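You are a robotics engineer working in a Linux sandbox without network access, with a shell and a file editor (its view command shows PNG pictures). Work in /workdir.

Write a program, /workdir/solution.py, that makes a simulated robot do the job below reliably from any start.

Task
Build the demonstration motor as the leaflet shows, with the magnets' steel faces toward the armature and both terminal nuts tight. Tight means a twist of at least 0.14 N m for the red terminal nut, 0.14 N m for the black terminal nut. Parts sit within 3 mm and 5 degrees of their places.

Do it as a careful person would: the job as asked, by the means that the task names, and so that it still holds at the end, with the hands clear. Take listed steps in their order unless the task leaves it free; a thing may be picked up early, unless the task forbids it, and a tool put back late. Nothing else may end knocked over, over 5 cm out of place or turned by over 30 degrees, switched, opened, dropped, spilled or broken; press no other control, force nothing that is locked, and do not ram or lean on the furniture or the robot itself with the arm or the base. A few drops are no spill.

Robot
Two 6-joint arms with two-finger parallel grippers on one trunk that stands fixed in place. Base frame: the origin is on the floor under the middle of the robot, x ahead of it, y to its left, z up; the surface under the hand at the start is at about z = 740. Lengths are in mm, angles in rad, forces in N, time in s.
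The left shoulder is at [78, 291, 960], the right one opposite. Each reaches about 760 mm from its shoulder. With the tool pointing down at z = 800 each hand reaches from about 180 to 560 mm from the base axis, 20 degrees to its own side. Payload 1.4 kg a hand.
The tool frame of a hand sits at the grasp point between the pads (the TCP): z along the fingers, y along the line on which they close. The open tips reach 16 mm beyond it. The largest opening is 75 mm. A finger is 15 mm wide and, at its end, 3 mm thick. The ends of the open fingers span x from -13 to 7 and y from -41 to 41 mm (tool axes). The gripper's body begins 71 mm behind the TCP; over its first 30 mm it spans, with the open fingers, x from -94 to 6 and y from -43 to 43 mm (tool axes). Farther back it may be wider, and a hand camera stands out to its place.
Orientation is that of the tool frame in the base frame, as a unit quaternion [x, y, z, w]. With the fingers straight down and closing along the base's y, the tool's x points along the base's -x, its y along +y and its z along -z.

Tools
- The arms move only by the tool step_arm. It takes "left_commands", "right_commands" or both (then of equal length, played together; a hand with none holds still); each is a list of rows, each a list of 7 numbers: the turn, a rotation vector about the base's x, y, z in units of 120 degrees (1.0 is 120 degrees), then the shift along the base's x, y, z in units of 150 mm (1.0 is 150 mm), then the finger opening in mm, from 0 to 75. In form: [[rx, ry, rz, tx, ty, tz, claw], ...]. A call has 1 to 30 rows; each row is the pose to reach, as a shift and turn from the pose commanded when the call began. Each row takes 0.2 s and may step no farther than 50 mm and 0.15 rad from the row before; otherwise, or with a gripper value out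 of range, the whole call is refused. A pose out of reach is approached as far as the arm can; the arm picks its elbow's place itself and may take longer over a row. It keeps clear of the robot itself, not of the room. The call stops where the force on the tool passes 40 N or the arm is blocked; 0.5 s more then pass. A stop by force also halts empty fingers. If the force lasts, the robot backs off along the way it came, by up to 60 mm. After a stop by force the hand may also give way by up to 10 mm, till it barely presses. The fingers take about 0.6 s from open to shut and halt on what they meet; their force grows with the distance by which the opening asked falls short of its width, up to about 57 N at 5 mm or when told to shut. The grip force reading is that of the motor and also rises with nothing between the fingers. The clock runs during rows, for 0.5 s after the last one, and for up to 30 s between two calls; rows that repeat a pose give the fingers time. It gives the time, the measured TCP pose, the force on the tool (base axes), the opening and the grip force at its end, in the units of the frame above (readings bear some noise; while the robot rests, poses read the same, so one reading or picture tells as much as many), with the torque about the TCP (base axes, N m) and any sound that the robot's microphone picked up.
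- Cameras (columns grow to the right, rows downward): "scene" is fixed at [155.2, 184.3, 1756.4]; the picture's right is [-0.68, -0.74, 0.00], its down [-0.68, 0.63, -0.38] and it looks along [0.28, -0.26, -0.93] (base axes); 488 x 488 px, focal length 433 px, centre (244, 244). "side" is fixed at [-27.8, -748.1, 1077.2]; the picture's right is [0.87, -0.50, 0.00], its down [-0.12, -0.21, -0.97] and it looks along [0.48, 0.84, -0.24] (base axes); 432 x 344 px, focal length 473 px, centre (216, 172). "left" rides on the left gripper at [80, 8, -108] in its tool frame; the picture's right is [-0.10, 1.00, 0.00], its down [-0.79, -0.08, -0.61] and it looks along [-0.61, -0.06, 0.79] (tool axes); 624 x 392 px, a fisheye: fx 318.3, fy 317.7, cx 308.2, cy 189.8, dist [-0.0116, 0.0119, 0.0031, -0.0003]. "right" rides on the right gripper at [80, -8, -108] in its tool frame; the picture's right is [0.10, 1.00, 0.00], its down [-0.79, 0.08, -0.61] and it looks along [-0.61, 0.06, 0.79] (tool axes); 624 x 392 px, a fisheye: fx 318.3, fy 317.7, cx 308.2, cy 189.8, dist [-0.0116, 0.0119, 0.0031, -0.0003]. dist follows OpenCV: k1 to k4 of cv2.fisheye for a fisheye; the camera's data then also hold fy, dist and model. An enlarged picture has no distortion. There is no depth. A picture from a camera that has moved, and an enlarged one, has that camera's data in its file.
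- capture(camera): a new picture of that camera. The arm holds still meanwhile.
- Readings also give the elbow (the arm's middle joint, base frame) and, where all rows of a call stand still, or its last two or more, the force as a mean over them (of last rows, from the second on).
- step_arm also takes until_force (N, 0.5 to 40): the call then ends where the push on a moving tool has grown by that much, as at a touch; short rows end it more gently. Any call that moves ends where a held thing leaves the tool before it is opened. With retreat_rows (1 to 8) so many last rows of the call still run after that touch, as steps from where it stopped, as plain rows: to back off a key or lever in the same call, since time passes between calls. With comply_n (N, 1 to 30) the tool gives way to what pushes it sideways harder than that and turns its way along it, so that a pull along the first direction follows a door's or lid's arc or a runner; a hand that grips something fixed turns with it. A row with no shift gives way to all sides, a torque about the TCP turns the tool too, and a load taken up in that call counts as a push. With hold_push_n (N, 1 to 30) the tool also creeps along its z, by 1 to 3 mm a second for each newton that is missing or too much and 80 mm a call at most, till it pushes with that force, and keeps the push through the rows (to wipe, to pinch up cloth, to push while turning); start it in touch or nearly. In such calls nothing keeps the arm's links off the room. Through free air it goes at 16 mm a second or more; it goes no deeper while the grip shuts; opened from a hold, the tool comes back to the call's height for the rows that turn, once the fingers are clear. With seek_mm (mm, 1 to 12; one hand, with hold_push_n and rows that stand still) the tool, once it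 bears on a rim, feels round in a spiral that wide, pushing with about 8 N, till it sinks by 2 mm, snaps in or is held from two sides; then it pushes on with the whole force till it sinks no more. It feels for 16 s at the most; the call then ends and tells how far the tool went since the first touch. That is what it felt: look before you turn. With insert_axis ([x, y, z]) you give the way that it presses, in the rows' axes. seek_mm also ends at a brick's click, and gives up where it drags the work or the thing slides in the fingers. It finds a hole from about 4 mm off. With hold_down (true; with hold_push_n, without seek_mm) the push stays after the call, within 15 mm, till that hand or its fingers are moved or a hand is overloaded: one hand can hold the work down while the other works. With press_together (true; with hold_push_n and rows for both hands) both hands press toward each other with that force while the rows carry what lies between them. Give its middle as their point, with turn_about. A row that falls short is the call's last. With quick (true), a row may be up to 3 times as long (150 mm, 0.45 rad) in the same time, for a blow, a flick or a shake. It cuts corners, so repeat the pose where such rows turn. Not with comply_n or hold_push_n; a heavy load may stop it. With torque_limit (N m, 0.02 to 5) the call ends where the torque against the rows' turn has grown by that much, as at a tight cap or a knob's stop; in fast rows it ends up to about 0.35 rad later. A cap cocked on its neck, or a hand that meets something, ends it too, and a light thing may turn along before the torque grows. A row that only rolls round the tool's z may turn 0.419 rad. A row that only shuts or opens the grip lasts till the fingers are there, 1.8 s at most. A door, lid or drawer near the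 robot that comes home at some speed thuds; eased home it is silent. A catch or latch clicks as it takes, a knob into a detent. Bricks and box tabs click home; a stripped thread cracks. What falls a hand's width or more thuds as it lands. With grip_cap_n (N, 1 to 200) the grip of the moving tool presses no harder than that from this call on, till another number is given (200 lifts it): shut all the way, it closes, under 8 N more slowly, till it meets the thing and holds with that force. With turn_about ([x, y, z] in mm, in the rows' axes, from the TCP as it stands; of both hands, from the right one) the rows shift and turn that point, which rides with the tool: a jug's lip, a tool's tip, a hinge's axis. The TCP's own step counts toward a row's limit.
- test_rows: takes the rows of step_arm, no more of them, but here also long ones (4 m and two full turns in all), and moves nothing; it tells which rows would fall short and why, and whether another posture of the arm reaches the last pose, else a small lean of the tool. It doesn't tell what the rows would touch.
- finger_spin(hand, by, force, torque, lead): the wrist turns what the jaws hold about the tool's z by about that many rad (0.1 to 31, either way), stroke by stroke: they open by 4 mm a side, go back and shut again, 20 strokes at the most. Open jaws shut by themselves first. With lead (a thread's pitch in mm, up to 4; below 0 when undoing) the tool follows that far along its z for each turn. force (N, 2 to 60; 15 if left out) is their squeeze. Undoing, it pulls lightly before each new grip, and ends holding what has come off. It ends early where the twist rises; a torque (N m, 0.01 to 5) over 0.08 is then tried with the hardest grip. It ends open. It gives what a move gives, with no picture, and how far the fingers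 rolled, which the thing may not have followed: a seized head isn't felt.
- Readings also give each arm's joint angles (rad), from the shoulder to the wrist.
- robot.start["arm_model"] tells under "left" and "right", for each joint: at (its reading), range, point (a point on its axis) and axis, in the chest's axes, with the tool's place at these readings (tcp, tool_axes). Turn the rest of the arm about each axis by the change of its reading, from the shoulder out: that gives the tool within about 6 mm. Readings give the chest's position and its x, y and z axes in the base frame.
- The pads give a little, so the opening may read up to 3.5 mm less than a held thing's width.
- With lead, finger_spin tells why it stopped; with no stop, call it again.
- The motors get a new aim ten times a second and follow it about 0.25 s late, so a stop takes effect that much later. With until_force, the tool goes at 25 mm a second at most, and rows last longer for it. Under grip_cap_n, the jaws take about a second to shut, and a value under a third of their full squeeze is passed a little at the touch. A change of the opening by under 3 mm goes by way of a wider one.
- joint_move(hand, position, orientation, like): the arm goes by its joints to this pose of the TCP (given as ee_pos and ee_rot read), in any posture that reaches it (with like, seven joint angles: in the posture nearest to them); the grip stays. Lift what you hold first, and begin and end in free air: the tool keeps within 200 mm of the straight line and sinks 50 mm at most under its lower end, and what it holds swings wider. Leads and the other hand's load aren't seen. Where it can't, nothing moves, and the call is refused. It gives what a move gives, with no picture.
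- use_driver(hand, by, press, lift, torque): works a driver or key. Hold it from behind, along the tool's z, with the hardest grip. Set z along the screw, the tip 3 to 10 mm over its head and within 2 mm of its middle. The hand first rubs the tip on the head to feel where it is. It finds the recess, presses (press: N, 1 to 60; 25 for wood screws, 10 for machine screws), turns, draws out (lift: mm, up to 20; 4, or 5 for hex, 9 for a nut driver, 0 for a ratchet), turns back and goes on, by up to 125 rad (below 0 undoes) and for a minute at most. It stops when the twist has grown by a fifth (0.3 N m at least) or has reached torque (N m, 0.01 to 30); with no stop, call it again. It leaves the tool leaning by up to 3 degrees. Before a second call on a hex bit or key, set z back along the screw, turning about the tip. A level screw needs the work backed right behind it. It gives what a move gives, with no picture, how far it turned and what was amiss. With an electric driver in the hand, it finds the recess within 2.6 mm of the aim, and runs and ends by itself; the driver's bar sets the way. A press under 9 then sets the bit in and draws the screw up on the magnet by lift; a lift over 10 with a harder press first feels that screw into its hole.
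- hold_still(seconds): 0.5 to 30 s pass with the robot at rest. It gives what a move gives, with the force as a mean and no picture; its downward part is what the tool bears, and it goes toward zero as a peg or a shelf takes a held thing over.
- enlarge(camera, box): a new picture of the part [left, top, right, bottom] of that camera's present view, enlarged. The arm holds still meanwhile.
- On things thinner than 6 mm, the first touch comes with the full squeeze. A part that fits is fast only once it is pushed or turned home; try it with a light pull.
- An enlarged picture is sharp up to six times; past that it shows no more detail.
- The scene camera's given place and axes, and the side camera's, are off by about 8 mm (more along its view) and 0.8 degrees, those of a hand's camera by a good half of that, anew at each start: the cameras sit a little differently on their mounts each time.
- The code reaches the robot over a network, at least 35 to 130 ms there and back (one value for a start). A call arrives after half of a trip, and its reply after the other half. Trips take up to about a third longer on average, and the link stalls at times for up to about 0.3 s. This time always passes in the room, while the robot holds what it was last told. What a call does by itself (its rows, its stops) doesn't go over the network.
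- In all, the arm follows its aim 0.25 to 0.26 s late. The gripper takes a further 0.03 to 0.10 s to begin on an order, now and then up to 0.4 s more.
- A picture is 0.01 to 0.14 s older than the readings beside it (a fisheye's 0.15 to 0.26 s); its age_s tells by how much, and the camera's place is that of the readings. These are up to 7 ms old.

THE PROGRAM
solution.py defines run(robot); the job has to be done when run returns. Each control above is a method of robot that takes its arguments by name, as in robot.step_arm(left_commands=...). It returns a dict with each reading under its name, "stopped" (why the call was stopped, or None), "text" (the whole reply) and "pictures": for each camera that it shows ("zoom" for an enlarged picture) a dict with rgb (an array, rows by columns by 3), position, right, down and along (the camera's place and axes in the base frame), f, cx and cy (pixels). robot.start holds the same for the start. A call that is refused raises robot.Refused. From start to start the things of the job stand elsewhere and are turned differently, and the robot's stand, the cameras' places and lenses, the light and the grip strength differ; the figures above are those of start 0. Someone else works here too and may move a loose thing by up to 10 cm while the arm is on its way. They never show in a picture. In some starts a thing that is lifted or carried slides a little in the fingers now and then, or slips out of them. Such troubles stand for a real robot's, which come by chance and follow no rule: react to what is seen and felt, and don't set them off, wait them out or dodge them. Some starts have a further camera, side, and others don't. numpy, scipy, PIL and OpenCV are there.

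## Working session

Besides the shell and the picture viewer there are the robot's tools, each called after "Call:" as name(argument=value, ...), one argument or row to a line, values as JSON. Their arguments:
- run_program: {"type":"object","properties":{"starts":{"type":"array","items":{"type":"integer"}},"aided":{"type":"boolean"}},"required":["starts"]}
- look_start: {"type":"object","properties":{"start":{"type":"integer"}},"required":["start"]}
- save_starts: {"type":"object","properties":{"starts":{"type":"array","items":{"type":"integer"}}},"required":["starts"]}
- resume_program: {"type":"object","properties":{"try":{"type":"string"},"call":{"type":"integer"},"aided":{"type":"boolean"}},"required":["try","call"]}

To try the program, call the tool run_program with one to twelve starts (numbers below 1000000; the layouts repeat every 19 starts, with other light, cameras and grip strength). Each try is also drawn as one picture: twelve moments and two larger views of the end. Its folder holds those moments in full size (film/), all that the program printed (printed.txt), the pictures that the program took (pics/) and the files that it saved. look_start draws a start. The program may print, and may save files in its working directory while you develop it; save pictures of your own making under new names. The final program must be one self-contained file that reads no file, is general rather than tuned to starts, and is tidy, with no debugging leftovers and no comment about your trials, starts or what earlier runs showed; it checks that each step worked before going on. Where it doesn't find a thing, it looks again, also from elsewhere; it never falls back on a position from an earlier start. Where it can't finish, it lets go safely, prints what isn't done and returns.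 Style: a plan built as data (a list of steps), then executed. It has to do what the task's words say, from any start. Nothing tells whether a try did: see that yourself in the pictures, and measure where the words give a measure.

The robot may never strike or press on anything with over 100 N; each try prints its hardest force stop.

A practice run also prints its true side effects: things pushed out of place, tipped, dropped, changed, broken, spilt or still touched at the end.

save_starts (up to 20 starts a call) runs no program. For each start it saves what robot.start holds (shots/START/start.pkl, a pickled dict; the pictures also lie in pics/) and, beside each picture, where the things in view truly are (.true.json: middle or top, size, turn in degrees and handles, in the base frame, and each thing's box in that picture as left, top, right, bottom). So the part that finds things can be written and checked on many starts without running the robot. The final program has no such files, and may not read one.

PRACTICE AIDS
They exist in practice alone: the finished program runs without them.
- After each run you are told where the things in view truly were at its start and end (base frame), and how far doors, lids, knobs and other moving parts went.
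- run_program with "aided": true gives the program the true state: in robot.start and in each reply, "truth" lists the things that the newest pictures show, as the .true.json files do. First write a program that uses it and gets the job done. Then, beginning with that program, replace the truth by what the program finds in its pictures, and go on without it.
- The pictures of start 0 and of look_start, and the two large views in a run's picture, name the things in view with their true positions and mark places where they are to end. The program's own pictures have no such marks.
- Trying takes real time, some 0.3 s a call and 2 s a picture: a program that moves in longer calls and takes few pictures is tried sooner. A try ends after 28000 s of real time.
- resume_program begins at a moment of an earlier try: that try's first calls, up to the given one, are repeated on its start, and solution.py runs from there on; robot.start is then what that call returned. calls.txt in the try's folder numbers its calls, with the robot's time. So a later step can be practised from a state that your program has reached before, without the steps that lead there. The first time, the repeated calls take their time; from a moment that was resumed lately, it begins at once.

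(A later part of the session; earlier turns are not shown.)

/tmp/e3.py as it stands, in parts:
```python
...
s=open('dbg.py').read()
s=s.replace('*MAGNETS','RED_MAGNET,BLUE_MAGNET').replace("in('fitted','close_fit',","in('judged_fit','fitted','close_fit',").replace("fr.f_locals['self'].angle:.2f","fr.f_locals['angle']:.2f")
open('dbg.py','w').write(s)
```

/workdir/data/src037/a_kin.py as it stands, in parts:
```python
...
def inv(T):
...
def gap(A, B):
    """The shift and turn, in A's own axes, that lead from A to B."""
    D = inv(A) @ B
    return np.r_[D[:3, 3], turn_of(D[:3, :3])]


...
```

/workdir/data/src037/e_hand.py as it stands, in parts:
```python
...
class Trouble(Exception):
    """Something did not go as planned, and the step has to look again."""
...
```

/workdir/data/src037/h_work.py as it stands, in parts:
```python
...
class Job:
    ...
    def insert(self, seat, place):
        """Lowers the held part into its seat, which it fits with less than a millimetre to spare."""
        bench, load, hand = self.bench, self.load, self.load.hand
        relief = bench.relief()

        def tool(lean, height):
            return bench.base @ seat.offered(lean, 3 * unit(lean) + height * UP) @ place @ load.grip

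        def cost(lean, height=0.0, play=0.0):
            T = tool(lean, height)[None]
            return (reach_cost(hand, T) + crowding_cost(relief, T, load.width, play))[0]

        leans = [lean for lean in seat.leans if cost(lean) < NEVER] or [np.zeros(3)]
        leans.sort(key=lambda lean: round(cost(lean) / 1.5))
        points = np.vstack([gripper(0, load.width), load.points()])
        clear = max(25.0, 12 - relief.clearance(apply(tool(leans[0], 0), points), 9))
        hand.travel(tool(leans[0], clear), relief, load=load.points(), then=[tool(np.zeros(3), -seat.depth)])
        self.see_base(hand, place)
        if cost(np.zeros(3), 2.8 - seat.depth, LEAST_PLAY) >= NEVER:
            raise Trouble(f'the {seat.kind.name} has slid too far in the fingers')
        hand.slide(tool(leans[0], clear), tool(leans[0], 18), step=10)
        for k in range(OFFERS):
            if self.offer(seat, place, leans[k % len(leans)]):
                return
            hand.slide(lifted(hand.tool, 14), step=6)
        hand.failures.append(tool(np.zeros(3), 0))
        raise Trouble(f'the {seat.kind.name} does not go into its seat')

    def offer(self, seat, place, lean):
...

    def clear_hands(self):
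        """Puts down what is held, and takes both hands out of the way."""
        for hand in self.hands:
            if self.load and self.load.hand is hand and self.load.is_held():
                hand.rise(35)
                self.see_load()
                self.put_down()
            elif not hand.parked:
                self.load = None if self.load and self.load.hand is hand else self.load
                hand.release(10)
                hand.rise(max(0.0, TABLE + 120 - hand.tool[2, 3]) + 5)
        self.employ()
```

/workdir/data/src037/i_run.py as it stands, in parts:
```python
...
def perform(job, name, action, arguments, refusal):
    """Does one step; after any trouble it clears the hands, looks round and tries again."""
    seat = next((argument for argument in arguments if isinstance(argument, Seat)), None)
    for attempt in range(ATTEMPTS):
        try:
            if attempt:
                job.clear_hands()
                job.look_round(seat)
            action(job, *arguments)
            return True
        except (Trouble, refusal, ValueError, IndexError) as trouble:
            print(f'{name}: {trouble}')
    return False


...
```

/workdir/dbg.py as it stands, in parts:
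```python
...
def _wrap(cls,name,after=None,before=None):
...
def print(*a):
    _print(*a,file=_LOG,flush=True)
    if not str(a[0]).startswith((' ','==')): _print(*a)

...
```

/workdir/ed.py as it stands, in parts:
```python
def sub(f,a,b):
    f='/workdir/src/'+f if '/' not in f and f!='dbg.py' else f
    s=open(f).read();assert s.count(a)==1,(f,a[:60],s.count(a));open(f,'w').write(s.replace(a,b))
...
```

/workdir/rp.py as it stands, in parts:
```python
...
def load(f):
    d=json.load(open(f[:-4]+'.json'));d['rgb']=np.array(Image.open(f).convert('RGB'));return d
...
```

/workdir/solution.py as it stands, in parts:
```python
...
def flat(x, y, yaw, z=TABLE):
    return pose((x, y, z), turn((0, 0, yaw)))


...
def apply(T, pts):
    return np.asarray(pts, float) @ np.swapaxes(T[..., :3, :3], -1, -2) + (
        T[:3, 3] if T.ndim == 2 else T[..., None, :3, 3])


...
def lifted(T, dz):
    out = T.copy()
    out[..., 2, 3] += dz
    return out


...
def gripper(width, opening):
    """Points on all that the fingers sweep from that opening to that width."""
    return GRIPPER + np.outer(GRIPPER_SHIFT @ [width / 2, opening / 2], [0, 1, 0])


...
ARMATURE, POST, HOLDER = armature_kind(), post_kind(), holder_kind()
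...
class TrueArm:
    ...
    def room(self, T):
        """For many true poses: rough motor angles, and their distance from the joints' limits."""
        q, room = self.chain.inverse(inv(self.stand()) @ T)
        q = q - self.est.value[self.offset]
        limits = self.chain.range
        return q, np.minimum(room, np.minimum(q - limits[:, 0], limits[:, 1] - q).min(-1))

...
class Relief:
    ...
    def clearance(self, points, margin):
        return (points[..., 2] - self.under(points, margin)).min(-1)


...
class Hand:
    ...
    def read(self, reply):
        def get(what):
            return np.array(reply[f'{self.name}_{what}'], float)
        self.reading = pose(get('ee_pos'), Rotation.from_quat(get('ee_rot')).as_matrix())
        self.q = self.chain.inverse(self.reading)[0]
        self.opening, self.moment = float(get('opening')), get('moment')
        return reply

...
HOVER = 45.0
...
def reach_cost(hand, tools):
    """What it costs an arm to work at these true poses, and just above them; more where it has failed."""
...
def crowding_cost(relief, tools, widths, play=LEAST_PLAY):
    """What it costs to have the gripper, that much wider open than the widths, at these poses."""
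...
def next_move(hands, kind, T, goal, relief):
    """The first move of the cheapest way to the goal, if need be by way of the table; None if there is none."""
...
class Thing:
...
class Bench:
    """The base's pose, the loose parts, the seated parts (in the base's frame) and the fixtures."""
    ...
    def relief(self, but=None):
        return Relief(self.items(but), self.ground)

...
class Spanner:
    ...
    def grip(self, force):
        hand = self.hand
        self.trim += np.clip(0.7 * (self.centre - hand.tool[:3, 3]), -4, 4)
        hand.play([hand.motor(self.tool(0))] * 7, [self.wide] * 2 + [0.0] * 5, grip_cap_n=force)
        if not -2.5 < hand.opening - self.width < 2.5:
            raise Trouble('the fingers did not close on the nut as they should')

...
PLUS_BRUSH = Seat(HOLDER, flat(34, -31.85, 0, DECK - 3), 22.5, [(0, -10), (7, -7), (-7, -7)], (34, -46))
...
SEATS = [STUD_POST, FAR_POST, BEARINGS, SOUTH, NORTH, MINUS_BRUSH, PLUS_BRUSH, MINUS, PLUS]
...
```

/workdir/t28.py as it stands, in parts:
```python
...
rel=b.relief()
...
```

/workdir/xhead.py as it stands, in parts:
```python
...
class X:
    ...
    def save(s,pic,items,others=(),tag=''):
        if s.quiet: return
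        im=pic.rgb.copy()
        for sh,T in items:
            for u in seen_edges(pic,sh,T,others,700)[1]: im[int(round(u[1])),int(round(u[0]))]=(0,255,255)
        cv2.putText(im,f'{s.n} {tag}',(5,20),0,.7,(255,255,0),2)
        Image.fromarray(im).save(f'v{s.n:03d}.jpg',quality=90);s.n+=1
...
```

View /workdir/runs/037_start76/film.png

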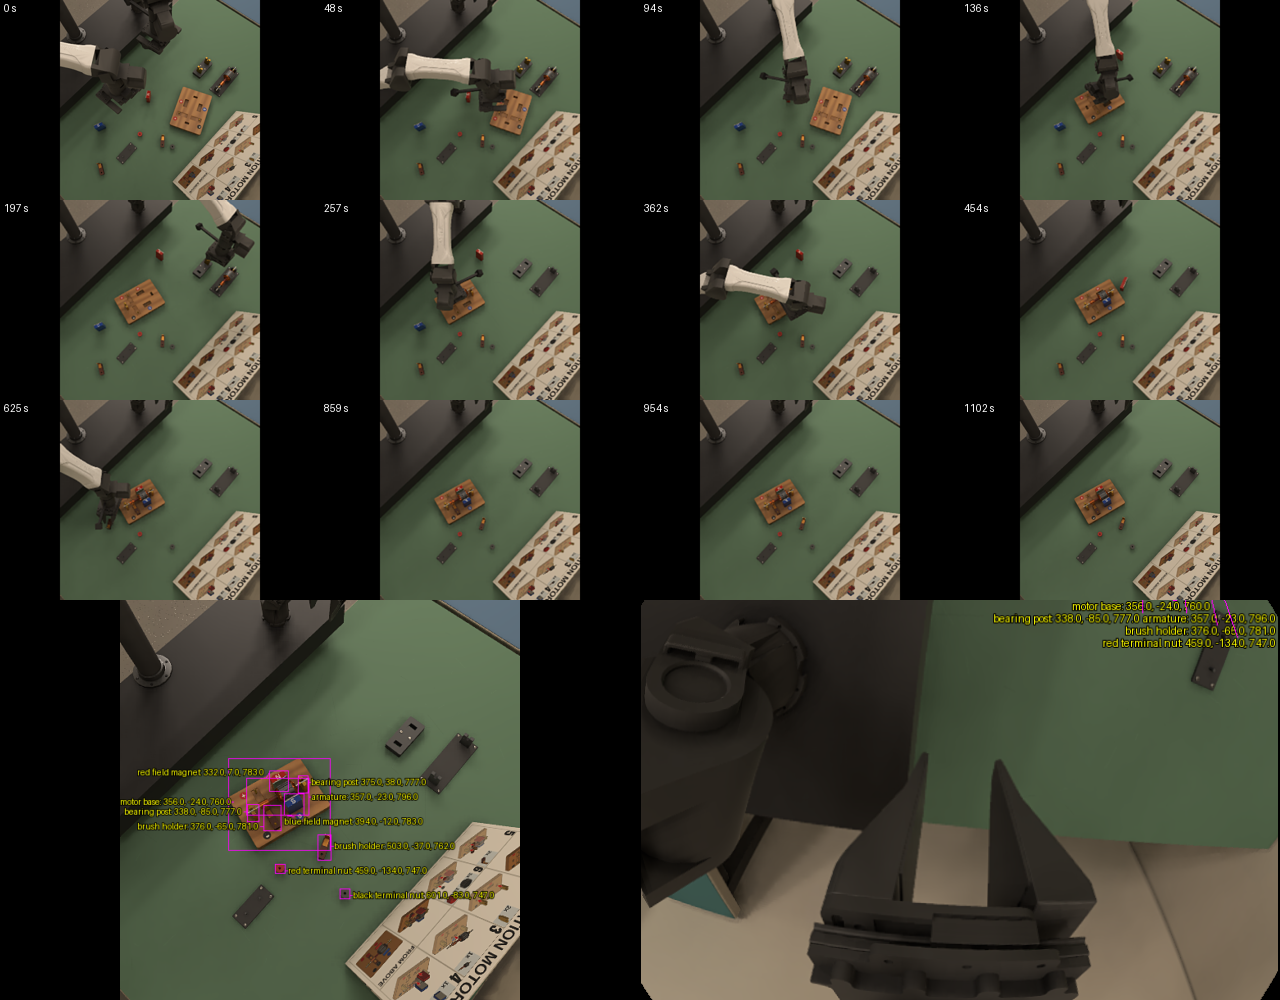

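```bash
cd /workdir/runs/037_start76; ls; ls pics | wc -l; ls pics | tail -8; cat pics/$(ls pics | grep json | tail -1); tail -70 calls.txt | awk '{printf "%s:%s ", $1, substr($4,1,4)}'
```

```text
calls.txt
film
film.png
pics
printed.txt
solution.py
490
759_zoom.json
759_zoom.png
763_zoom.json
763_zoom.png
765_zoom.json
765_zoom.png
769_zoom.json
769_zoom.png
{"position": [482.9, -4.1, 913.4], "right": [0.9039, 0.4243, 0.054], "down": [0.3826, -0.8585, 0.3414], "along": [0.1912, -0.2879, -0.9384], "f": 1003.3, "cx": 278.2, "cy": 395.4, "age_s": 0.212}655:enla 656:enla 657:enla 658:enla 659:enla 660:enla 661:enla 662:test 663:test 664:step 665:enla 666:step 667:step 668:step 669:step 670:step 671:enla 672:test 673:step 674:step 675:enla 676:step 677:enla 678:test 679:step 680:step 681:enla 682:step 683:step 684:step 685:step 686:step 687:test 688:step 689:enla 690:enla 691:enla 692:enla 693:enla 694:enla 695:enla 696:enla 697:enla 698:test 699:test 700:step 701:enla 702:step 703:step 704:step 705:step 706:step 707:enla 708:test 709:step 710:step 711:enla 712:step 713:enla 714:test 715:step 716:step 717:enla 718:step 719:step 720:step 721:step 722:step 723:test 724:step 
```

```bash
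cd /workdir; ls shots | head -30 | tr '\n' ' '; cat > t29.py <<'E'
import pickle,sys,numpy as np,glob,json
exec(open('/workdir/solution.py').read())
np.set_printoptions(precision=2,suppress=True,linewidth=170)
st=pickle.load(open('/workdir/shots/76/start.pkl','rb'))
class R: start=st
b=Bench(R);b.base=flat(356,-20,np.radians(-107));b.ground[:]=0;b.ground[:105]=135
b.seated={s:s.place for s in SEATS[:6]}
seat=PLUS_BRUSH
for T in (flat(503,-33,np.radians(22)),flat(503,-33,np.radians(202))):
    t=Thing(HOLDER,T);b.loose=[t]
    m=next_move(b.hands,HOLDER,T,b.base@seat.place,b.relief(t))
    tool=m.target@m.grip;rel=b.relief(t)
    print(m.hand.name,m.final,m.cost,m.width,'\n',m.grip[:3],'\n',tool[:3])
    for h in (0,2.8):
      P=lifted(tool,h)[None]
      print('room',m.hand.arm.room(P)[1],m.hand.arm.room(lifted(P,HOVER))[1],'reach',reach_cost(m.hand,P),'crowd',crowding_cost(rel,P,m.width),[rel.clearance(apply(P,gripper(m.width,m.width+9)),k) for k in (0,1,2,3,4)])
E
echo
```

```text
0 1 10 1000 1001 1002 1003 1004 1005 1006 1007 1008 1009 1010 1011 1012 1013 1014 1015 1016 1017 1018 1019 1020 1021 1022 1023 1024 1025 1026 
```

Call:
save_starts(
  starts=[76],
)

```text
shots/76: start.pkl, pics/000_scene.true.json, pics/000_right.true.json, pics/000_left.true.json, pics/000_side.true.json
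```

```bash
cd /workdir; python3 t29.py; cat > t30.py <<'E'
import glob,json,sys
from PIL import Image
fs=sorted(glob.glob(f'/workdir/runs/{sys.argv[1]}/pics/*_zoom.png'),key=lambda f:int(f.split('/')[-1].split('_')[0]))
fs=[f for f in fs if json.load(open(f[:-4]+'.json'))['position'][2]<1400]
a,z=int(sys.argv[2]),int(sys.argv[3]) if int(sys.argv[3]) else None
fs=fs[a:z];w=400;W=Image.new('RGB',(3*w,(len(fs)+2)//3*w))
for k,f in enumerate(fs): W.paste(Image.open(f).resize((w,w)),(k%3*w,k//3*w));print(f[-12:],json.load(open(f[:-4]+'.json'))['position'],json.load(open(f[:-4]+'.json'))['along'])
W.save('/workdir/pics/m.png')
E
python3 t30.py 037_start76 -6 0
```

```text
right True 1.140463207151616 16.0 
 [[ 0.    1.    0.   -0.  ]
 [ 0.97 -0.    0.26 -4.62]
 [ 0.26  0.   -0.97 20.92]] 
 [[  0.92  -0.29   0.25 311.18]
 [ -0.28  -0.96  -0.08 -41.85]
 [  0.26   0.    -0.97 779.92]]
room [0.24] [0.24] reach [0.11] crowd [0.4] [array([2.2]), array([2.2]), array([2.2]), array([2.2]), array([2.2])]
room [0.24] [0.24] reach [0.11] crowd [0.4] [array([5.]), array([5.]), array([5.]), array([5.]), array([5.])]
right True 3.449493817402205 16.0 
 [[ -0.   -1.    0.   -0. ]
 [ -1.    0.    0.  -13. ]
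 [  0.    0.   -1.   23.5]] 
 [[ -0.96   0.29   0.   303.17]
 [  0.29   0.96   0.   -39.4 ]
 [  0.     0.    -1.   782.5 ]]
room [0.67] [0.64] reach [0.] crowd [1.7] [array([2.5]), array([1.5]), array([1.5]), array([-0.5]), array([-6.5])]
room [0.66] [0.63] reach [0.] crowd [1.4] [array([5.3]), array([4.3]), array([4.3]), array([2.3]), array([-3.7])]
732_zoom.png [483.1, -7.1, 914.2] [0.1927, -0.2715, -0.943]
753_zoom.png [485.8, -2.0, 932.0] [0.1921, -0.2926, -0.9368]
759_zoom.png [481.2, -3.5, 918.0] [0.1878, -0.2928, -0.9376]
763_zoom.png [349.1, -27.9, 959.6] [-0.3456, -0.0344, -0.9377]
765_zoom.png [349.2, -27.3, 988.0] [-0.3507, -0.0455, -0.9354]
769_zoom.png [482.9, -4.1, 913.4] [0.1912, -0.2879, -0.9384]
```

View /workdir/pics/m.png

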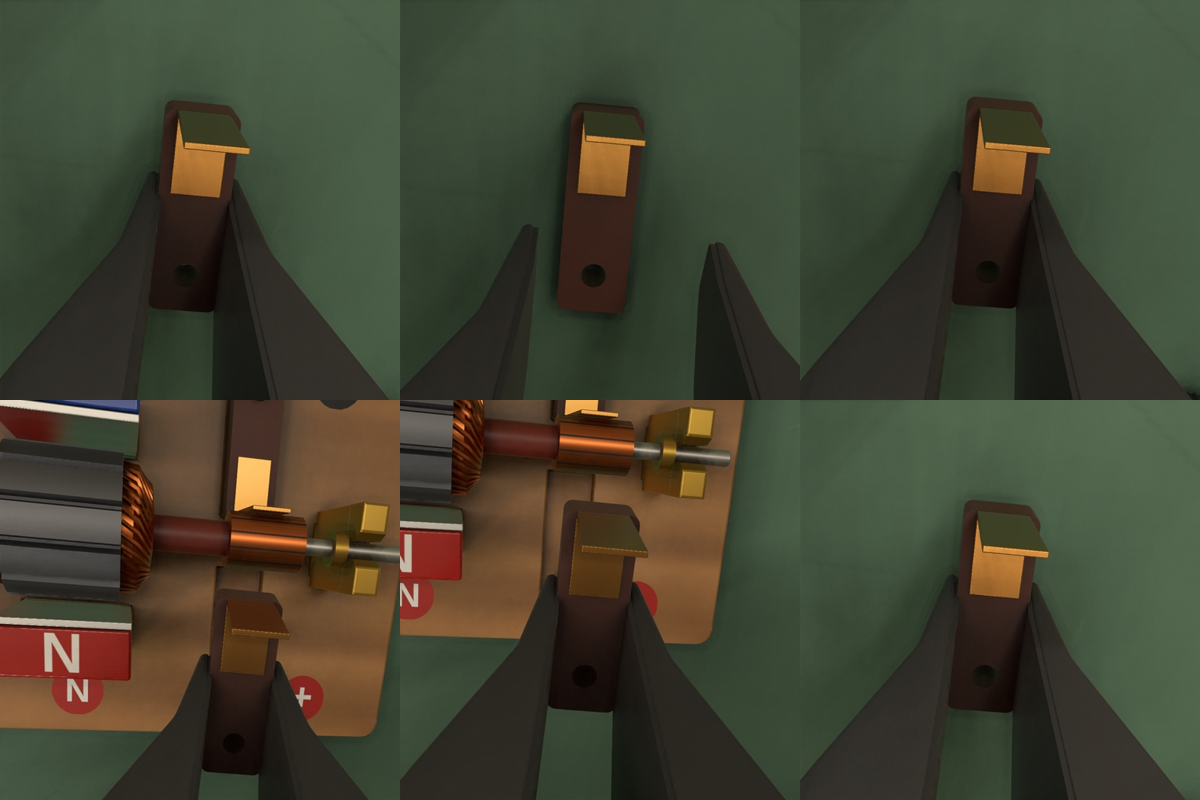

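```bash
cd /workdir; awk '{printf "%s", substr($4,1,1)} NR%100==0{print " " NR, $2}' runs/037_start71/calls.txt; echo; awk '{printf "%s", substr($4,1,1)} NR%100==0{print " " NR, $2}' runs/037_start74/calls.txt; echo; sed -i 's/w=400;W=Image.new(.RGB.,(3\*w,(len(fs)+2)\/\/3\*w))/C=3 if len(fs)<10 else 5;w=1200\/\/C;W=Image.new("RGB",(C*w,(len(fs)+C-1)\/\/C*w))/; s/(k%3\*w,k\/\/3\*w)/(k%C*w,k\/\/C*w)/' t30.py; python3 t30.py 037_start71 -42 -12 | cut -c1-40 | paste - - - | sed 's/_zoom.png//g'
```

```text
tstseeeeeeeeetsetsetsetsetstsetsetsetsetseeeeeeeeetsesssssessstseeeeeeeeetsesssssetsessssstsstssesss 100 178.2
ssssettsesssssetsesssesssssettsesssssetsesssesssssesssssesssssettsesssssetssesssessssetssttssessssse 200 374.9
tsesssesssssesssssesssssesssssessssettsesssssetsesssssttsesssssetsesssesssssessssettsesssssetsessses 300 585.4
sssettsesssssetsessssststtsesssssetsesssessssetsttsesstseeeeeeeeettsesssssetsesssesssssesssssesssset 400 761.7
seessssesssssssssesssssssssesssssssssesssssssssesssssssssesssssssssesssssssssesssssssssesssessssssss 500 1049.9
sseettsesssssetsesssesssssessssetsstseessssesssssstseeeeeeeeetseessssesssssstseeeeeeeeetseessssessss 600 1225.7
sstseeeeeeeeetseessssesssssstseeeeeeeeetseessssesssssssssesssssssssesssssssssesssssssssesssssssssess 700 1466.5
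sssssssessssssesssssssssssseetseeeeetsetsets
tstseeeeeeeeetsetsetsetsetstsetsetsetsetseeeeeeeeetsesssssssettsesssssetsesssesssssesssssessssettses 100 183.1
ssssetsesssesssssessssettsesssssetssesssessssettsesssssetsesssesssssesssssesssssesssssesssssessssses 200 411.8
ssssesssssesssssesssssesssssessssetsessssstseeeeeeeeettsesssssetsesssesssssesssssesssssessssetsttses 300 633.3
ssssetsesssesssssessssettsesssssetsesssessssettssesssssetsesssessssettsesssssetsesssessssetseesssses 400 814.2
ssssssssesssssssssesssssssssesssssssssesssssssssesssssssssesssssssssesssssssssesssessssssssssseettse 500 1098.1
sssssetsesssessssetseessssesssssssssesssssssssesssssssssesssssssssesssssssssesssssssssesssssssssesss 600 1377.2
ssssssesssessssssssssseetseeeeets
528 [414.9, 24.4, 900.5] [-0.61	538 [413.7, 25.2, 900.0] [-0.62	542 [413.5, 25.6, 899.5] [-0.62
554 [400.5, -1.6, 941.0] [-0.51	555 [400.5, -1.6, 941.0] [-0.51	559 [607.2, -353.3, 909.7] [-0.
565 [610.6, -355.4, 892.2] [-0.	568 [476.5, -56.6, 923.4] [-0.4	572 [477.1, -56.6, 906.7] [-0.4
578 [500.3, -55.1, 902.8] [-0.6	584 [491.0, -36.1, 939.0] [-0.5	590 [362.3, -63.6, 955.0] [0.35
591 [362.3, -63.6, 955.0] [0.35	596 [363.3, -65.8, 906.5] [0.35	617 [361.0, -66.5, 954.8] [0.36
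618 [361.0, -66.5, 954.8] [0.36	623 [360.7, -61.9, 907.1] [0.36	643 [357.2, -65.6, 955.4] [0.36
644 [357.2, -65.6, 955.4] [0.36	649 [362.2, -63.8, 907.7] [0.36	670 [358.2, -66.8, 955.5] [0.36
671 [358.3, -66.8, 955.4] [0.36	676 [361.7, -62.8, 907.8] [0.36	696 [358.8, -65.1, 956.1] [0.35
697 [358.9, -65.1, 956.0] [0.35	702 [362.3, -63.0, 906.2] [0.35	713 [361.7, -64.9, 905.6] [0.35
723 [362.0, -65.6, 908.9] [0.35	734 [363.0, -64.2, 906.2] [0.35	744 [362.6, -66.1, 907.9] [0.35
```

View /workdir/pics/m.png

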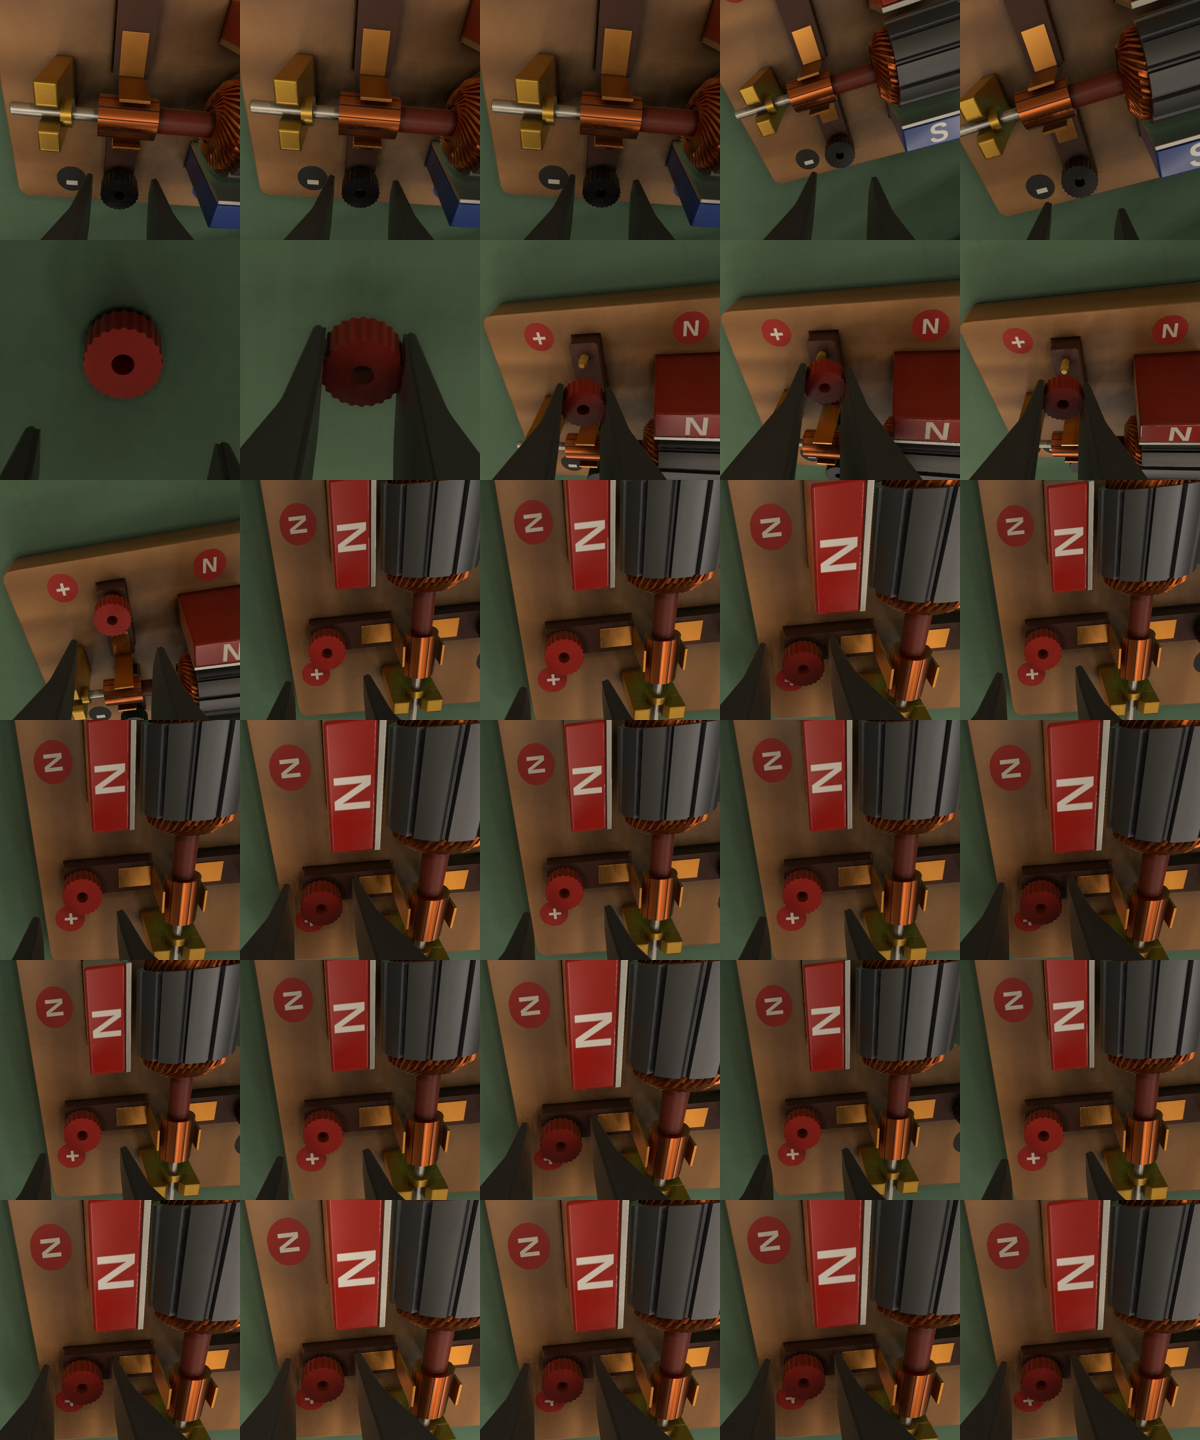

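```bash
cd /workdir; cat > /tmp/e2.py <<'E'
from ed import *
sub('h_work.py','''            raise Trouble(f'the {seat.kind.name} has slid too far in the fingers')
''','''            hand.failures.append(tool(np.zeros(3), 0))
            raise Trouble(f'the {seat.kind.name} cannot be seated as it is held')
''')
sub('h_work.py','''    def clear_hands(self):''','''    def shun_poses(self):
        """Makes the working hand prefer other poses to the one that it is in."""
        for hand in self.hands:
            if not hand.parked:
                hand.failures.append(hand.tool)

    def clear_hands(self):''')
sub('i_run.py','''    """Does one step; after any trouble it clears the hands, looks round and tries again."""''','''    """Does one step; after trouble it clears the hands, looks round and tries again, in other ways if that lasts."""''')
sub('i_run.py','''            if attempt:
''','''            if attempt > 2:
                job.shun_poses()
            if attempt:
''')
E
PYTHONPATH=. python3 /tmp/e2.py
cat >> dbg.py <<'E'

def _gr(s,c,r,force):
    h=s.hand;e=(inv(h.tool)@np.r_[s.centre,1])[:3]
    if r=='TROUBLE' or abs(e).max()>3.5: print(f"   grip {r} op{h.opening} centre-in-tool{e} trim{s.trim} aim-read{gap(h.reading,h.aim)*_DEG}")
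_wrap(Spanner,'grip',_gr)
def _sb(s,c,r,hand,*a,**k):
    fr=_sys._getframe(2)
    if fr.f_code.co_name=='insert' and not isinstance(r,str):
        L=fr.f_locals;T=L['tool'](np.zeros(3),2.8-L['seat'].depth)[None];w=L['load'].width
        print('  check room',np.round(hand.arm.room(T)[1],2).tolist(),np.round(hand.arm.room(lifted(T,HOVER))[1],2).tolist(),'clear',L['relief'].clearance(apply(T,gripper(w,min(75,w+9))),1),'leans',len(L['leans']),L['leans'][0].any())
_wrap(Job,'see_base',_sb)
E
./mk.sh d; awk 'length>120' src/*.py | wc -l; python3 t30.py 037_start74 25 45 | cut -c1-40 | paste - - - - | sed 's/_zoom.png//g'
```

```text
0
164 [409.7, -13.0, 933.2] [-0.5	168 [413.5, -16.0, 923.8] [-0.5	174 [413.7, -15.3, 951.8] [-0.5	178 [417.8, -6.7, 895.5] [0.890
185 [413.2, -1.3, 869.9] [0.878	188 [276.2, 126.4, 898.9] [0.32	192 [278.4, 114.5, 856.0] [0.31	199 [263.7, 107.1, 861.3] [0.37
206 [275.9, 115.1, 859.4] [0.32	213 [262.3, 107.7, 860.4] [0.37	220 [273.6, 115.7, 859.2] [0.32	227 [262.7, 107.3, 860.5] [0.37
233 [275.7, 113.4, 859.4] [0.32	240 [262.6, 106.5, 860.5] [0.37	247 [274.8, 114.5, 858.8] [0.33	253 [262.2, 108.4, 861.3] [0.38
260 [274.4, 112.8, 859.3] [0.33	267 [260.8, 106.7, 860.1] [0.37	272 [270.7, 101.8, 907.2] [0.33	275 [381.8, -5.4, 865.7] [0.840
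```

View /workdir/pics/m.png

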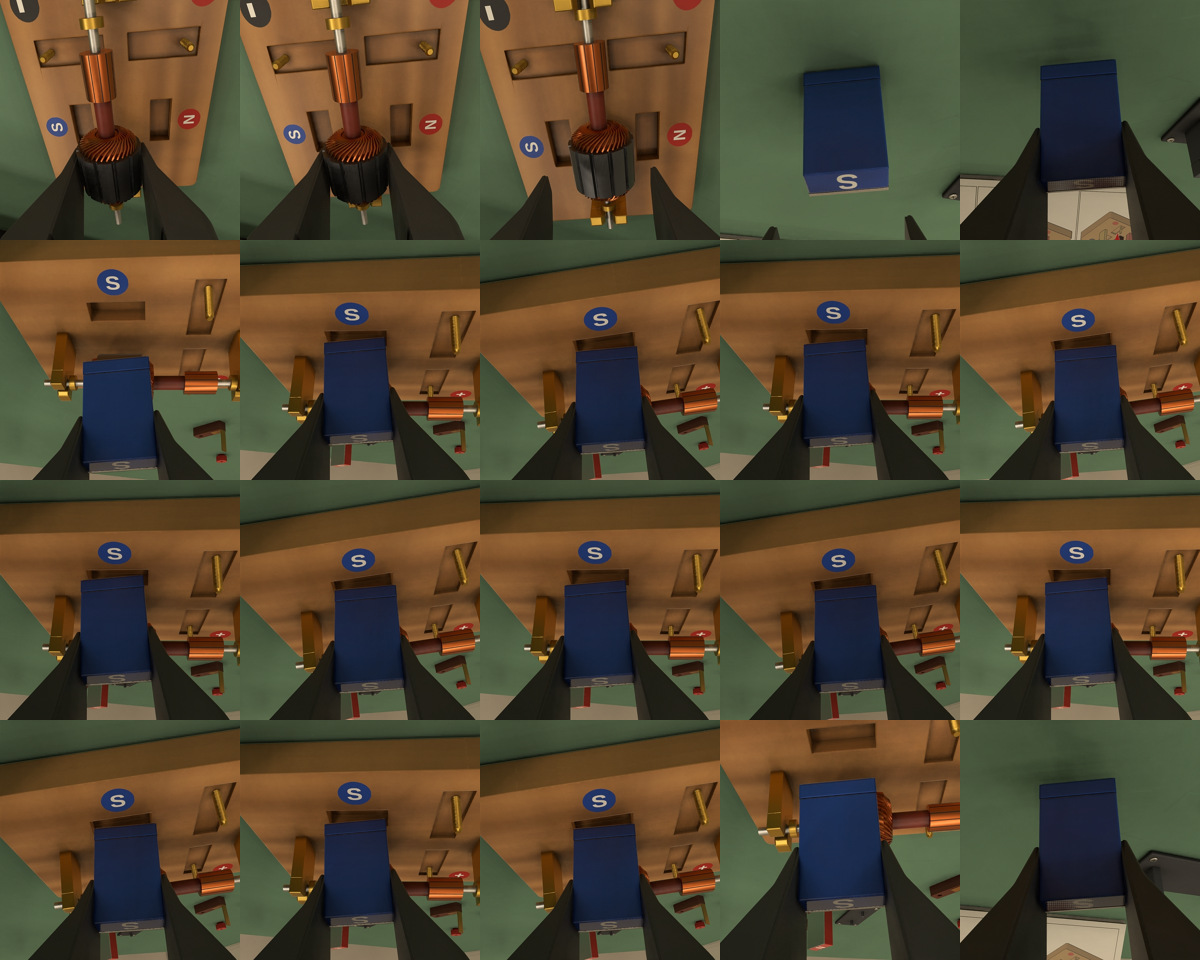

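Call:
run_program(
  starts=[71,74,76,77,78,79,80,81],
)

```text
start 71: the program ran to its end; ended at 1473 s after 646 calls; force stops 0; side effects: none; picture: runs/039_start71/film.png
truly, at the start (base frame, mm): motor base middle [461.0, 32.0, 760.0], turned 67.0 degrees; armature middle [590.0, 315.0, 774.0], turned -90.0 degrees; bearing post middle [470.0, 330.0, 771.0], turned -90.0 degrees; red field magnet middle [597.0, 9.0, 770.0], turned 109.0 degrees; brush holder middle [628.0, -97.0, 762.0], turned 41.0 degrees; bearing post middle [470.0, 270.0, 771.0], turned -90.0 degrees; blue field magnet middle [542.0, -139.0, 770.0], turned -149.0 degrees; brush holder middle [303.0, -100.0, 762.0], turned 180.0 degrees; red terminal nut middle [565.0, -283.0, 747.0], turned 113.0 degrees; black terminal nut middle [549.0, -218.0, 747.0], turned -179.0 degrees
truly, at the end (base frame, mm): motor base middle [362.0, -28.0, 760.0], turned 49.0 degrees; armature middle [361.0, -29.0, 796.0], turned 49.0 degrees; bearing post middle [320.0, -76.0, 777.0], turned -131.0 degrees; red field magnet middle [371.0, -66.0, 783.0], turned 49.0 degrees; brush holder middle [408.0, -24.0, 781.0], turned 49.0 degrees; bearing post middle [404.0, 20.0, 777.0], turned -131.0 degrees; blue field magnet middle [323.0, -24.0, 783.0], turned -131.0 degrees; brush holder middle [361.0, 18.0, 781.0], turned -131.0 degrees; red terminal nut middle [419.0, -33.0, 779.0], turned 58.0 degrees; black terminal nut middle [350.0, 28.0, 779.0], turned -40.0 degrees
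The motor is built and both nuts are tight.

start 74: the program ran to its end; ended at 1184 s after 529 calls; force stops 0; side effects: none; picture: runs/039_start74/film.png
truly, at the start (base frame, mm): motor base middle [397.0, -19.0, 760.0], turned 26.0 degrees; armature middle [590.0, 215.0, 774.0], turned -90.0 degrees; bearing post middle [470.0, 230.0, 771.0], turned -90.0 degrees; red field magnet middle [405.0, -311.0, 770.0], turned 69.0 degrees; brush holder middle [535.0, -190.0, 762.0], turned -19.0 degrees; bearing post middle [470.0, 170.0, 771.0], turned -90.0 degrees; blue field magnet middle [543.0, 37.0, 770.0], turned -68.0 degrees; brush holder middle [399.0, -384.0, 762.0], turned 114.0 degrees; red terminal nut middle [652.0, -306.0, 747.0], turned -127.0 degrees; black terminal nut middle [616.0, -185.0, 747.0], turned 108.0 degrees
truly, at the end (base frame, mm): motor base middle [357.0, -30.0, 760.0], turned 26.0 degrees; armature middle [357.0, -30.0, 796.0], turned 25.0 degrees; bearing post middle [415.0, -2.0, 777.0], turned -154.0 degrees; red field magnet middle [352.0, -69.0, 783.0], turned 25.0 degrees; brush holder middle [402.0, -44.0, 781.0], turned 26.0 degrees; bearing post middle [300.0, -58.0, 777.0], turned -155.0 degrees; blue field magnet middle [324.0, -11.0, 783.0], turned -154.0 degrees; brush holder middle [375.0, 14.0, 781.0], turned -154.0 degrees; red terminal nut middle [408.0, -57.0, 779.0], turned -126.0 degrees; black terminal nut middle [368.0, 26.0, 779.0], turned 90.0 degrees
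The motor is built and both nuts are tight.

start 76: the program ran to its end; ended at 1075 s after 690 calls; force stops 0; side effects: none; picture: runs/039_start76/film.png
truly, at the start (base frame, mm): motor base middle [561.0, 96.0, 760.0], turned -69.0 degrees; armature middle [590.0, 315.0, 774.0], turned -90.0 degrees; bearing post middle [470.0, 330.0, 771.0], turned -90.0 degrees; red field magnet middle [376.0, 15.0, 770.0], turned 122.0 degrees; brush holder middle [555.0, -93.0, 762.0], turned 37.0 degrees; bearing post middle [470.0, 270.0, 771.0], turned -90.0 degrees; blue field magnet middle [311.0, -224.0, 770.0], turned 67.0 degrees; brush holder middle [436.0, -347.0, 762.0], turned 60.0 degrees; red terminal nut middle [459.0, -134.0, 747.0], turned 143.0 degrees; black terminal nut middle [601.0, -83.0, 747.0], turned -3.0 degrees
truly, at the end (base frame, mm): motor base middle [351.0, -25.0, 760.0], turned -107.0 degrees; armature middle [351.0, -25.0, 796.0], turned -108.0 degrees; bearing post middle [371.0, 36.0, 777.0], turned -108.0 degrees; red field magnet middle [327.0, 5.0, 783.0], turned -108.0 degrees; brush holder middle [310.0, -48.0, 781.0], turned -107.0 degrees; bearing post middle [332.0, -86.0, 777.0], turned -107.0 degrees; blue field magnet middle [388.0, -14.0, 783.0], turned 72.0 degrees; brush holder middle [371.0, -68.0, 781.0], turned 73.0 degrees; red terminal nut middle [459.0, -134.0, 747.0], turned 143.0 degrees; black terminal nut middle [385.0, -72.0, 783.0], turned -78.0 degrees
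stand the blue magnet at S: the blue magnet cannot be seated as it is held
screw the black nut tight on the minus stud: the black nut is not down on its brush holder
screw the black nut tight on the minus stud: the fingers did not close on the nut as they should
screw the black nut tight on the minus stud: the fingers did not close on the nut as they should
screw the black nut tight on the minus stud: the fingers did not close on the nut as they should
screw the black nut tight on the minus stud: the black nut is not down on its brush holder
screw the black nut tight on the minus stud: the fingers did not close on the nut as they should
screw the black nut tight on the minus stud: the fingers did not close on the nut as they should
screw the black nut tight on the minus stud: the fingers did not close on the nut as they should
screw the black nut tight on the minus stud: the black nut is not down on its brush holder
screw the black nut tight on the minus stud: the fingers did not close on the nut as they should
Not done: screw the black nut tight on the minus stud; screw the red nut tight on the plus stud; see that the loose-fitting parts are still home; take the hands clear

start 77: the program ran to its end; ended at 1331 s after 626 calls; force stops 0; side effects: none; picture: runs/039_start77/film.png
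truly, at the start (base frame, mm): motor base middle [482.0, -54.0, 760.0], turned -1.0 degrees; armature middle [590.0, 215.0, 774.0], turned -90.0 degrees; bearing post middle [470.0, 230.0, 771.0], turned -90.0 degrees; red field magnet middle [407.0, -411.0, 770.0], turned -117.0 degrees; brush holder middle [536.0, -310.0, 762.0], turned -167.0 degrees; bearing post middle [470.0, 170.0, 771.0], turned -90.0 degrees; blue field magnet middle [466.0, 66.0, 770.0], turned -101.0 degrees; brush holder middle [521.0, -409.0, 762.0], turned 153.0 degrees; red terminal nut middle [514.0, -205.0, 747.0], turned 83.0 degrees; black terminal nut middle [437.0, -224.0, 747.0], turned 170.0 degrees
truly, at the end (base frame, mm): motor base middle [356.0, -59.0, 760.0], turned 18.0 degrees; armature middle [355.0, -59.0, 796.0], turned 18.0 degrees; bearing post middle [416.0, -39.0, 777.0], turned -162.0 degrees; red field magnet middle [345.0, -96.0, 783.0], turned 17.0 degrees; brush holder middle [379.0, -17.0, 781.0], turned -162.0 degrees; bearing post middle [295.0, -78.0, 777.0], turned -162.0 degrees; blue field magnet middle [325.0, -35.0, 783.0], turned -162.0 degrees; brush holder middle [398.0, -78.0, 781.0], turned 17.0 degrees; red terminal nut middle [402.0, -92.0, 779.0], turned -21.0 degrees; black terminal nut middle [374.0, -4.0, 779.0], turned 17.0 degrees
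stand the blue magnet at S: stopped in row 8 (left hand): the held thing left the tool; the commanded pose is now the measured one
screw the black nut tight on the minus stud: the black nut is not in its seat
The motor is built and both nuts are tight.

start 78: the program ran to its end; ended at 1465 s after 595 calls; force stops 0; side effects: none; picture: runs/039_start78/film.png
truly, at the start (base frame, mm): motor base middle [514.0, -84.0, 760.0], turned 89.0 degrees; armature middle [590.0, 165.0, 774.0], turned -90.0 degrees; bearing post middle [470.0, 180.0, 771.0], turned -90.0 degrees; red field magnet middle [461.0, -235.0, 770.0], turned 81.0 degrees; brush holder middle [414.0, 64.0, 762.0], turned -166.0 degrees; bearing post middle [470.0, 120.0, 771.0], turned -90.0 degrees; blue field magnet middle [567.0, -335.0, 770.0], turned -84.0 degrees; brush holder middle [397.0, -344.0, 762.0], turned 24.0 degrees; red terminal nut middle [517.0, -286.0, 747.0], turned -179.0 degrees; black terminal nut middle [323.0, -144.0, 747.0], turned 81.0 degrees
truly, at the end (base frame, mm): motor base middle [353.0, -82.0, 760.0], turned 48.0 degrees; armature middle [352.0, -83.0, 796.0], turned 48.0 degrees; bearing post middle [310.0, -130.0, 777.0], turned -132.0 degrees; red field magnet middle [362.0, -120.0, 783.0], turned 48.0 degrees; brush holder middle [399.0, -78.0, 781.0], turned 48.0 degrees; bearing post middle [395.0, -35.0, 777.0], turned -132.0 degrees; blue field magnet middle [314.0, -77.0, 783.0], turned -131.0 degrees; brush holder middle [352.0, -36.0, 781.0], turned -132.0 degrees; red terminal nut middle [410.0, -88.0, 779.0], turned -65.0 degrees; black terminal nut middle [341.0, -26.0, 779.0], turned -93.0 degrees
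The motor is built and both nuts are tight.

start 79: the program did not end by itself; ended at 65 s after 50 calls; force stops 0; side effects: none; picture: runs/039_start79/film.png
truly, at the start (base frame, mm): motor base middle [499.0, -150.0, 760.0], turned 30.0 degrees; armature middle [590.0, 115.0, 774.0], turned -90.0 degrees; bearing post middle [470.0, 130.0, 771.0], turned -90.0 degrees; red field magnet middle [529.0, -512.0, 770.0], turned -10.0 degrees; brush holder middle [661.0, -370.0, 762.0], turned -65.0 degrees; bearing post middle [470.0, 70.0, 771.0], turned -90.0 degrees; blue field magnet middle [486.0, -301.0, 770.0], turned -12.0 degrees; brush holder middle [553.0, -396.0, 762.0], turned 72.0 degrees; red terminal nut middle [480.0, -488.0, 750.0], turned -4.0 degrees; black terminal nut middle [648.0, -196.0, 747.0], turned -146.0 degrees
truly, at the end (base frame, mm): motor base middle [499.0, -150.0, 760.0], turned 30.0 degrees; armature middle [590.0, 115.0, 774.0], turned -90.0 degrees; bearing post middle [470.0, 130.0, 771.0], turned -90.0 degrees; red field magnet middle [529.0, -512.0, 770.0], turned -10.0 degrees; brush holder middle [661.0, -370.0, 762.0], turned -65.0 degrees; bearing post middle [470.0, 70.0, 771.0], turned -90.0 degrees; blue field magnet middle [486.0, -301.0, 770.0], turned -12.0 degrees; brush holder middle [553.0, -396.0, 762.0], turned 72.0 degrees; red terminal nut middle [480.0, -488.0, 750.0], turned -4.0 degrees; black terminal nut middle [648.0, -196.0, 747.0], turned -146.0 degrees

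start 80: the program ran to its end; ended at 1166 s after 543 calls; force stops 0; side effects: none; picture: runs/039_start80/film.png
truly, at the start (base frame, mm): motor base middle [480.0, 28.0, 760.0], turned -12.0 degrees; armature middle [590.0, 215.0, 774.0], turned -90.0 degrees; bearing post middle [470.0, 230.0, 771.0], turned -90.0 degrees; red field magnet middle [497.0, -214.0, 770.0], turned 41.0 degrees; brush holder middle [566.0, -320.0, 762.0], turned 128.0 degrees; bearing post middle [470.0, 170.0, 771.0], turned -90.0 degrees; blue field magnet middle [636.0, 15.0, 770.0], turned 16.0 degrees; brush holder middle [343.0, -332.0, 762.0], turned -165.0 degrees; red terminal nut middle [389.0, -421.0, 747.0], turned -103.0 degrees; black terminal nut middle [566.0, -109.0, 747.0], turned 73.0 degrees
truly, at the end (base frame, mm): motor base middle [359.0, -25.0, 760.0], turned 27.0 degrees; armature middle [359.0, -25.0, 796.0], turned 28.0 degrees; bearing post middle [302.0, -54.0, 777.0], turned -153.0 degrees; red field magnet middle [354.0, -64.0, 783.0], turned 27.0 degrees; brush holder middle [404.0, -37.0, 781.0], turned 27.0 degrees; bearing post middle [415.0, 4.0, 777.0], turned -153.0 degrees; blue field magnet middle [324.0, -7.0, 783.0], turned -152.0 degrees; brush holder middle [374.0, 19.0, 781.0], turned -152.0 degrees; red terminal nut middle [410.0, -50.0, 779.0], turned -31.0 degrees; black terminal nut middle [368.0, 31.0, 779.0], turned 19.0 degrees
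The motor is built and both nuts are tight.

start 81: the program ran to its end; ended at 1148 s after 523 calls; force stops 0; side effects: none; picture: runs/039_start81/film.png
truly, at the start (base frame, mm): motor base middle [373.0, -17.0, 760.0], turned 10.0 degrees; armature middle [590.0, 215.0, 774.0], turned -90.0 degrees; bearing post middle [470.0, 230.0, 771.0], turned -90.0 degrees; red field magnet middle [446.0, -239.0, 770.0], turned -62.0 degrees; brush holder middle [639.0, 28.0, 762.0], turned -117.0 degrees; bearing post middle [470.0, 170.0, 771.0], turned -90.0 degrees; blue field magnet middle [567.0, -108.0, 770.0], turned 146.0 degrees; brush holder middle [457.0, -177.0, 762.0], turned 140.0 degrees; red terminal nut middle [567.0, -323.0, 747.0], turned 13.0 degrees; black terminal nut middle [555.0, -171.0, 747.0], turned 3.0 degrees
truly, at the end (base frame, mm): motor base middle [374.0, -17.0, 760.0], turned 9.0 degrees; armature middle [373.0, -17.0, 796.0], turned 9.0 degrees; bearing post middle [437.0, -7.0, 777.0], turned -171.0 degrees; red field magnet middle [357.0, -52.0, 783.0], turned 9.0 degrees; brush holder middle [412.0, -43.0, 781.0], turned 8.0 degrees; bearing post middle [311.0, -27.0, 777.0], turned -171.0 degrees; blue field magnet middle [347.0, 11.0, 783.0], turned -171.0 degrees; brush holder middle [402.0, 20.0, 781.0], turned -171.0 degrees; red terminal nut middle [414.0, -57.0, 779.0], turned 22.0 degrees; black terminal nut middle [400.0, 34.0, 779.0], turned -1.0 degrees
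The motor is built and both nuts are tight.
```

```bash
cd /workdir; cat runs/039_start79/printed.txt | tail -20; echo ---; cat runs/039_start79/log.txt | cut -c1-220; tail -3 runs/039_start79/calls.txt; ls -la --time-style=full-iso runs/039_start79 | head -30; free -m; dmesg 2>/dev/null | tail -5; cat /sys/fs/cgroup/memory.events /sys/fs/cgroup/memory.peak /sys/fs/cgroup/memory.max 2>/dev/null
```

```text
---
== find the kit and calibrate the arms cNone t0 cpu1
  survey v0 c13 base (array([ 521.3, -139.8]), 31) ['arme 609,128', 'post 487,81', 'redt 556,-503', 'blut 509,-291', 'brur 687,-359', 'brur 578,-386', 'redt 501,-474 lying', 'blat 671,-184'] wanted ['post']
  calib left v1 w0.77 s0.85 n420 
  calib left v2 w0.79 s0.85 n420 
  calib left v3 w0.76 s0.82 n420 
  calib left v4 w0.88 s0.91 n161 
  calib right v5 w0.78 s0.85 n420 
  calib right v6 w0.77 s0.83 n420 
  calib right v7 w0.73 s0.80 n420 
  calib right v8 w0.84 s0.90 n420 
48 65.0 s enlarge
49 65.1 s enlarge
50 65.1 s enlarge
total 4140
drwxr-xr-x   4 agent agent    4096 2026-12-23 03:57:45.293224966 +0000 .
drwxr-xr-x 104 agent agent    4096 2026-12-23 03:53:22.233213871 +0000 ..
-rw-r--r--   1 agent agent     914 1970-01-01 00:00:00.000000000 +0000 calls.txt
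drwxr-xr-x   2 agent agent    4096 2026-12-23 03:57:44.889224949 +0000 film
-rw-r--r--   1 agent agent  790945 1970-01-01 00:00:00.000000000 +0000 film.png
-rw-r--r--   1 agent agent   35840 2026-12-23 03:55:21.017218881 +0000 fits.pkl
-rw-r--r--   1 agent agent     536 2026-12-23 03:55:05.173218213 +0000 log.txt
drwxr-xr-x   2 agent agent    4096 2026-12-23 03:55:17.005923234 +0000 pics
-rw-r--r--   1 agent agent       0 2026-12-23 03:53:20.513213799 +0000 printed.txt
-rw-r--r--   1 agent agent 2673621 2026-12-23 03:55:17.025218713 +0000 replies.pkl
-rw-r--r--   1 agent agent  131195 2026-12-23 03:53:19.922705810 +0000 solution.py
-rw-r--r--   1 agent agent  213678 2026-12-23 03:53:58.693215409 +0000 v000.jpg
-rw-r--r--   1 agent agent   41488 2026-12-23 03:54:13.506699206 +0000 v001.jpg
-rw-r--r--   1 agent agent   43308 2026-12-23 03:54:19.191556252 +0000 v002.jpg
-rw-r--r--   1 agent agent   46008 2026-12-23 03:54:26.803022786 +0000 v003.jpg
-rw-r--r--   1 agent agent   37652 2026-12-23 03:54:32.349216828 +0000 v004.jpg
-rw-r--r--   1 agent agent   43165 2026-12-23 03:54:43.555419139 +0000 v005.jpg
-rw-r--r--   1 agent agent   43830 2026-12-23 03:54:49.801217565 +0000 v006.jpg
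-rw-r--r--   1 agent agent   44090 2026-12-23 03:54:59.202713191 +0000 v007.jpg
-rw-r--r--   1 agent agent   39888 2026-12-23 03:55:05.173218213 +0000 v008.jpg
               total        used        free      shared  buff/cache   available
Mem:            3984         378        3485          13         360        3606
Swap:              0           0           0
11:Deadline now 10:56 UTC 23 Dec
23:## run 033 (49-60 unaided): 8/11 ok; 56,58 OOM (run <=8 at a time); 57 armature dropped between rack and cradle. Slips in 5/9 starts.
```

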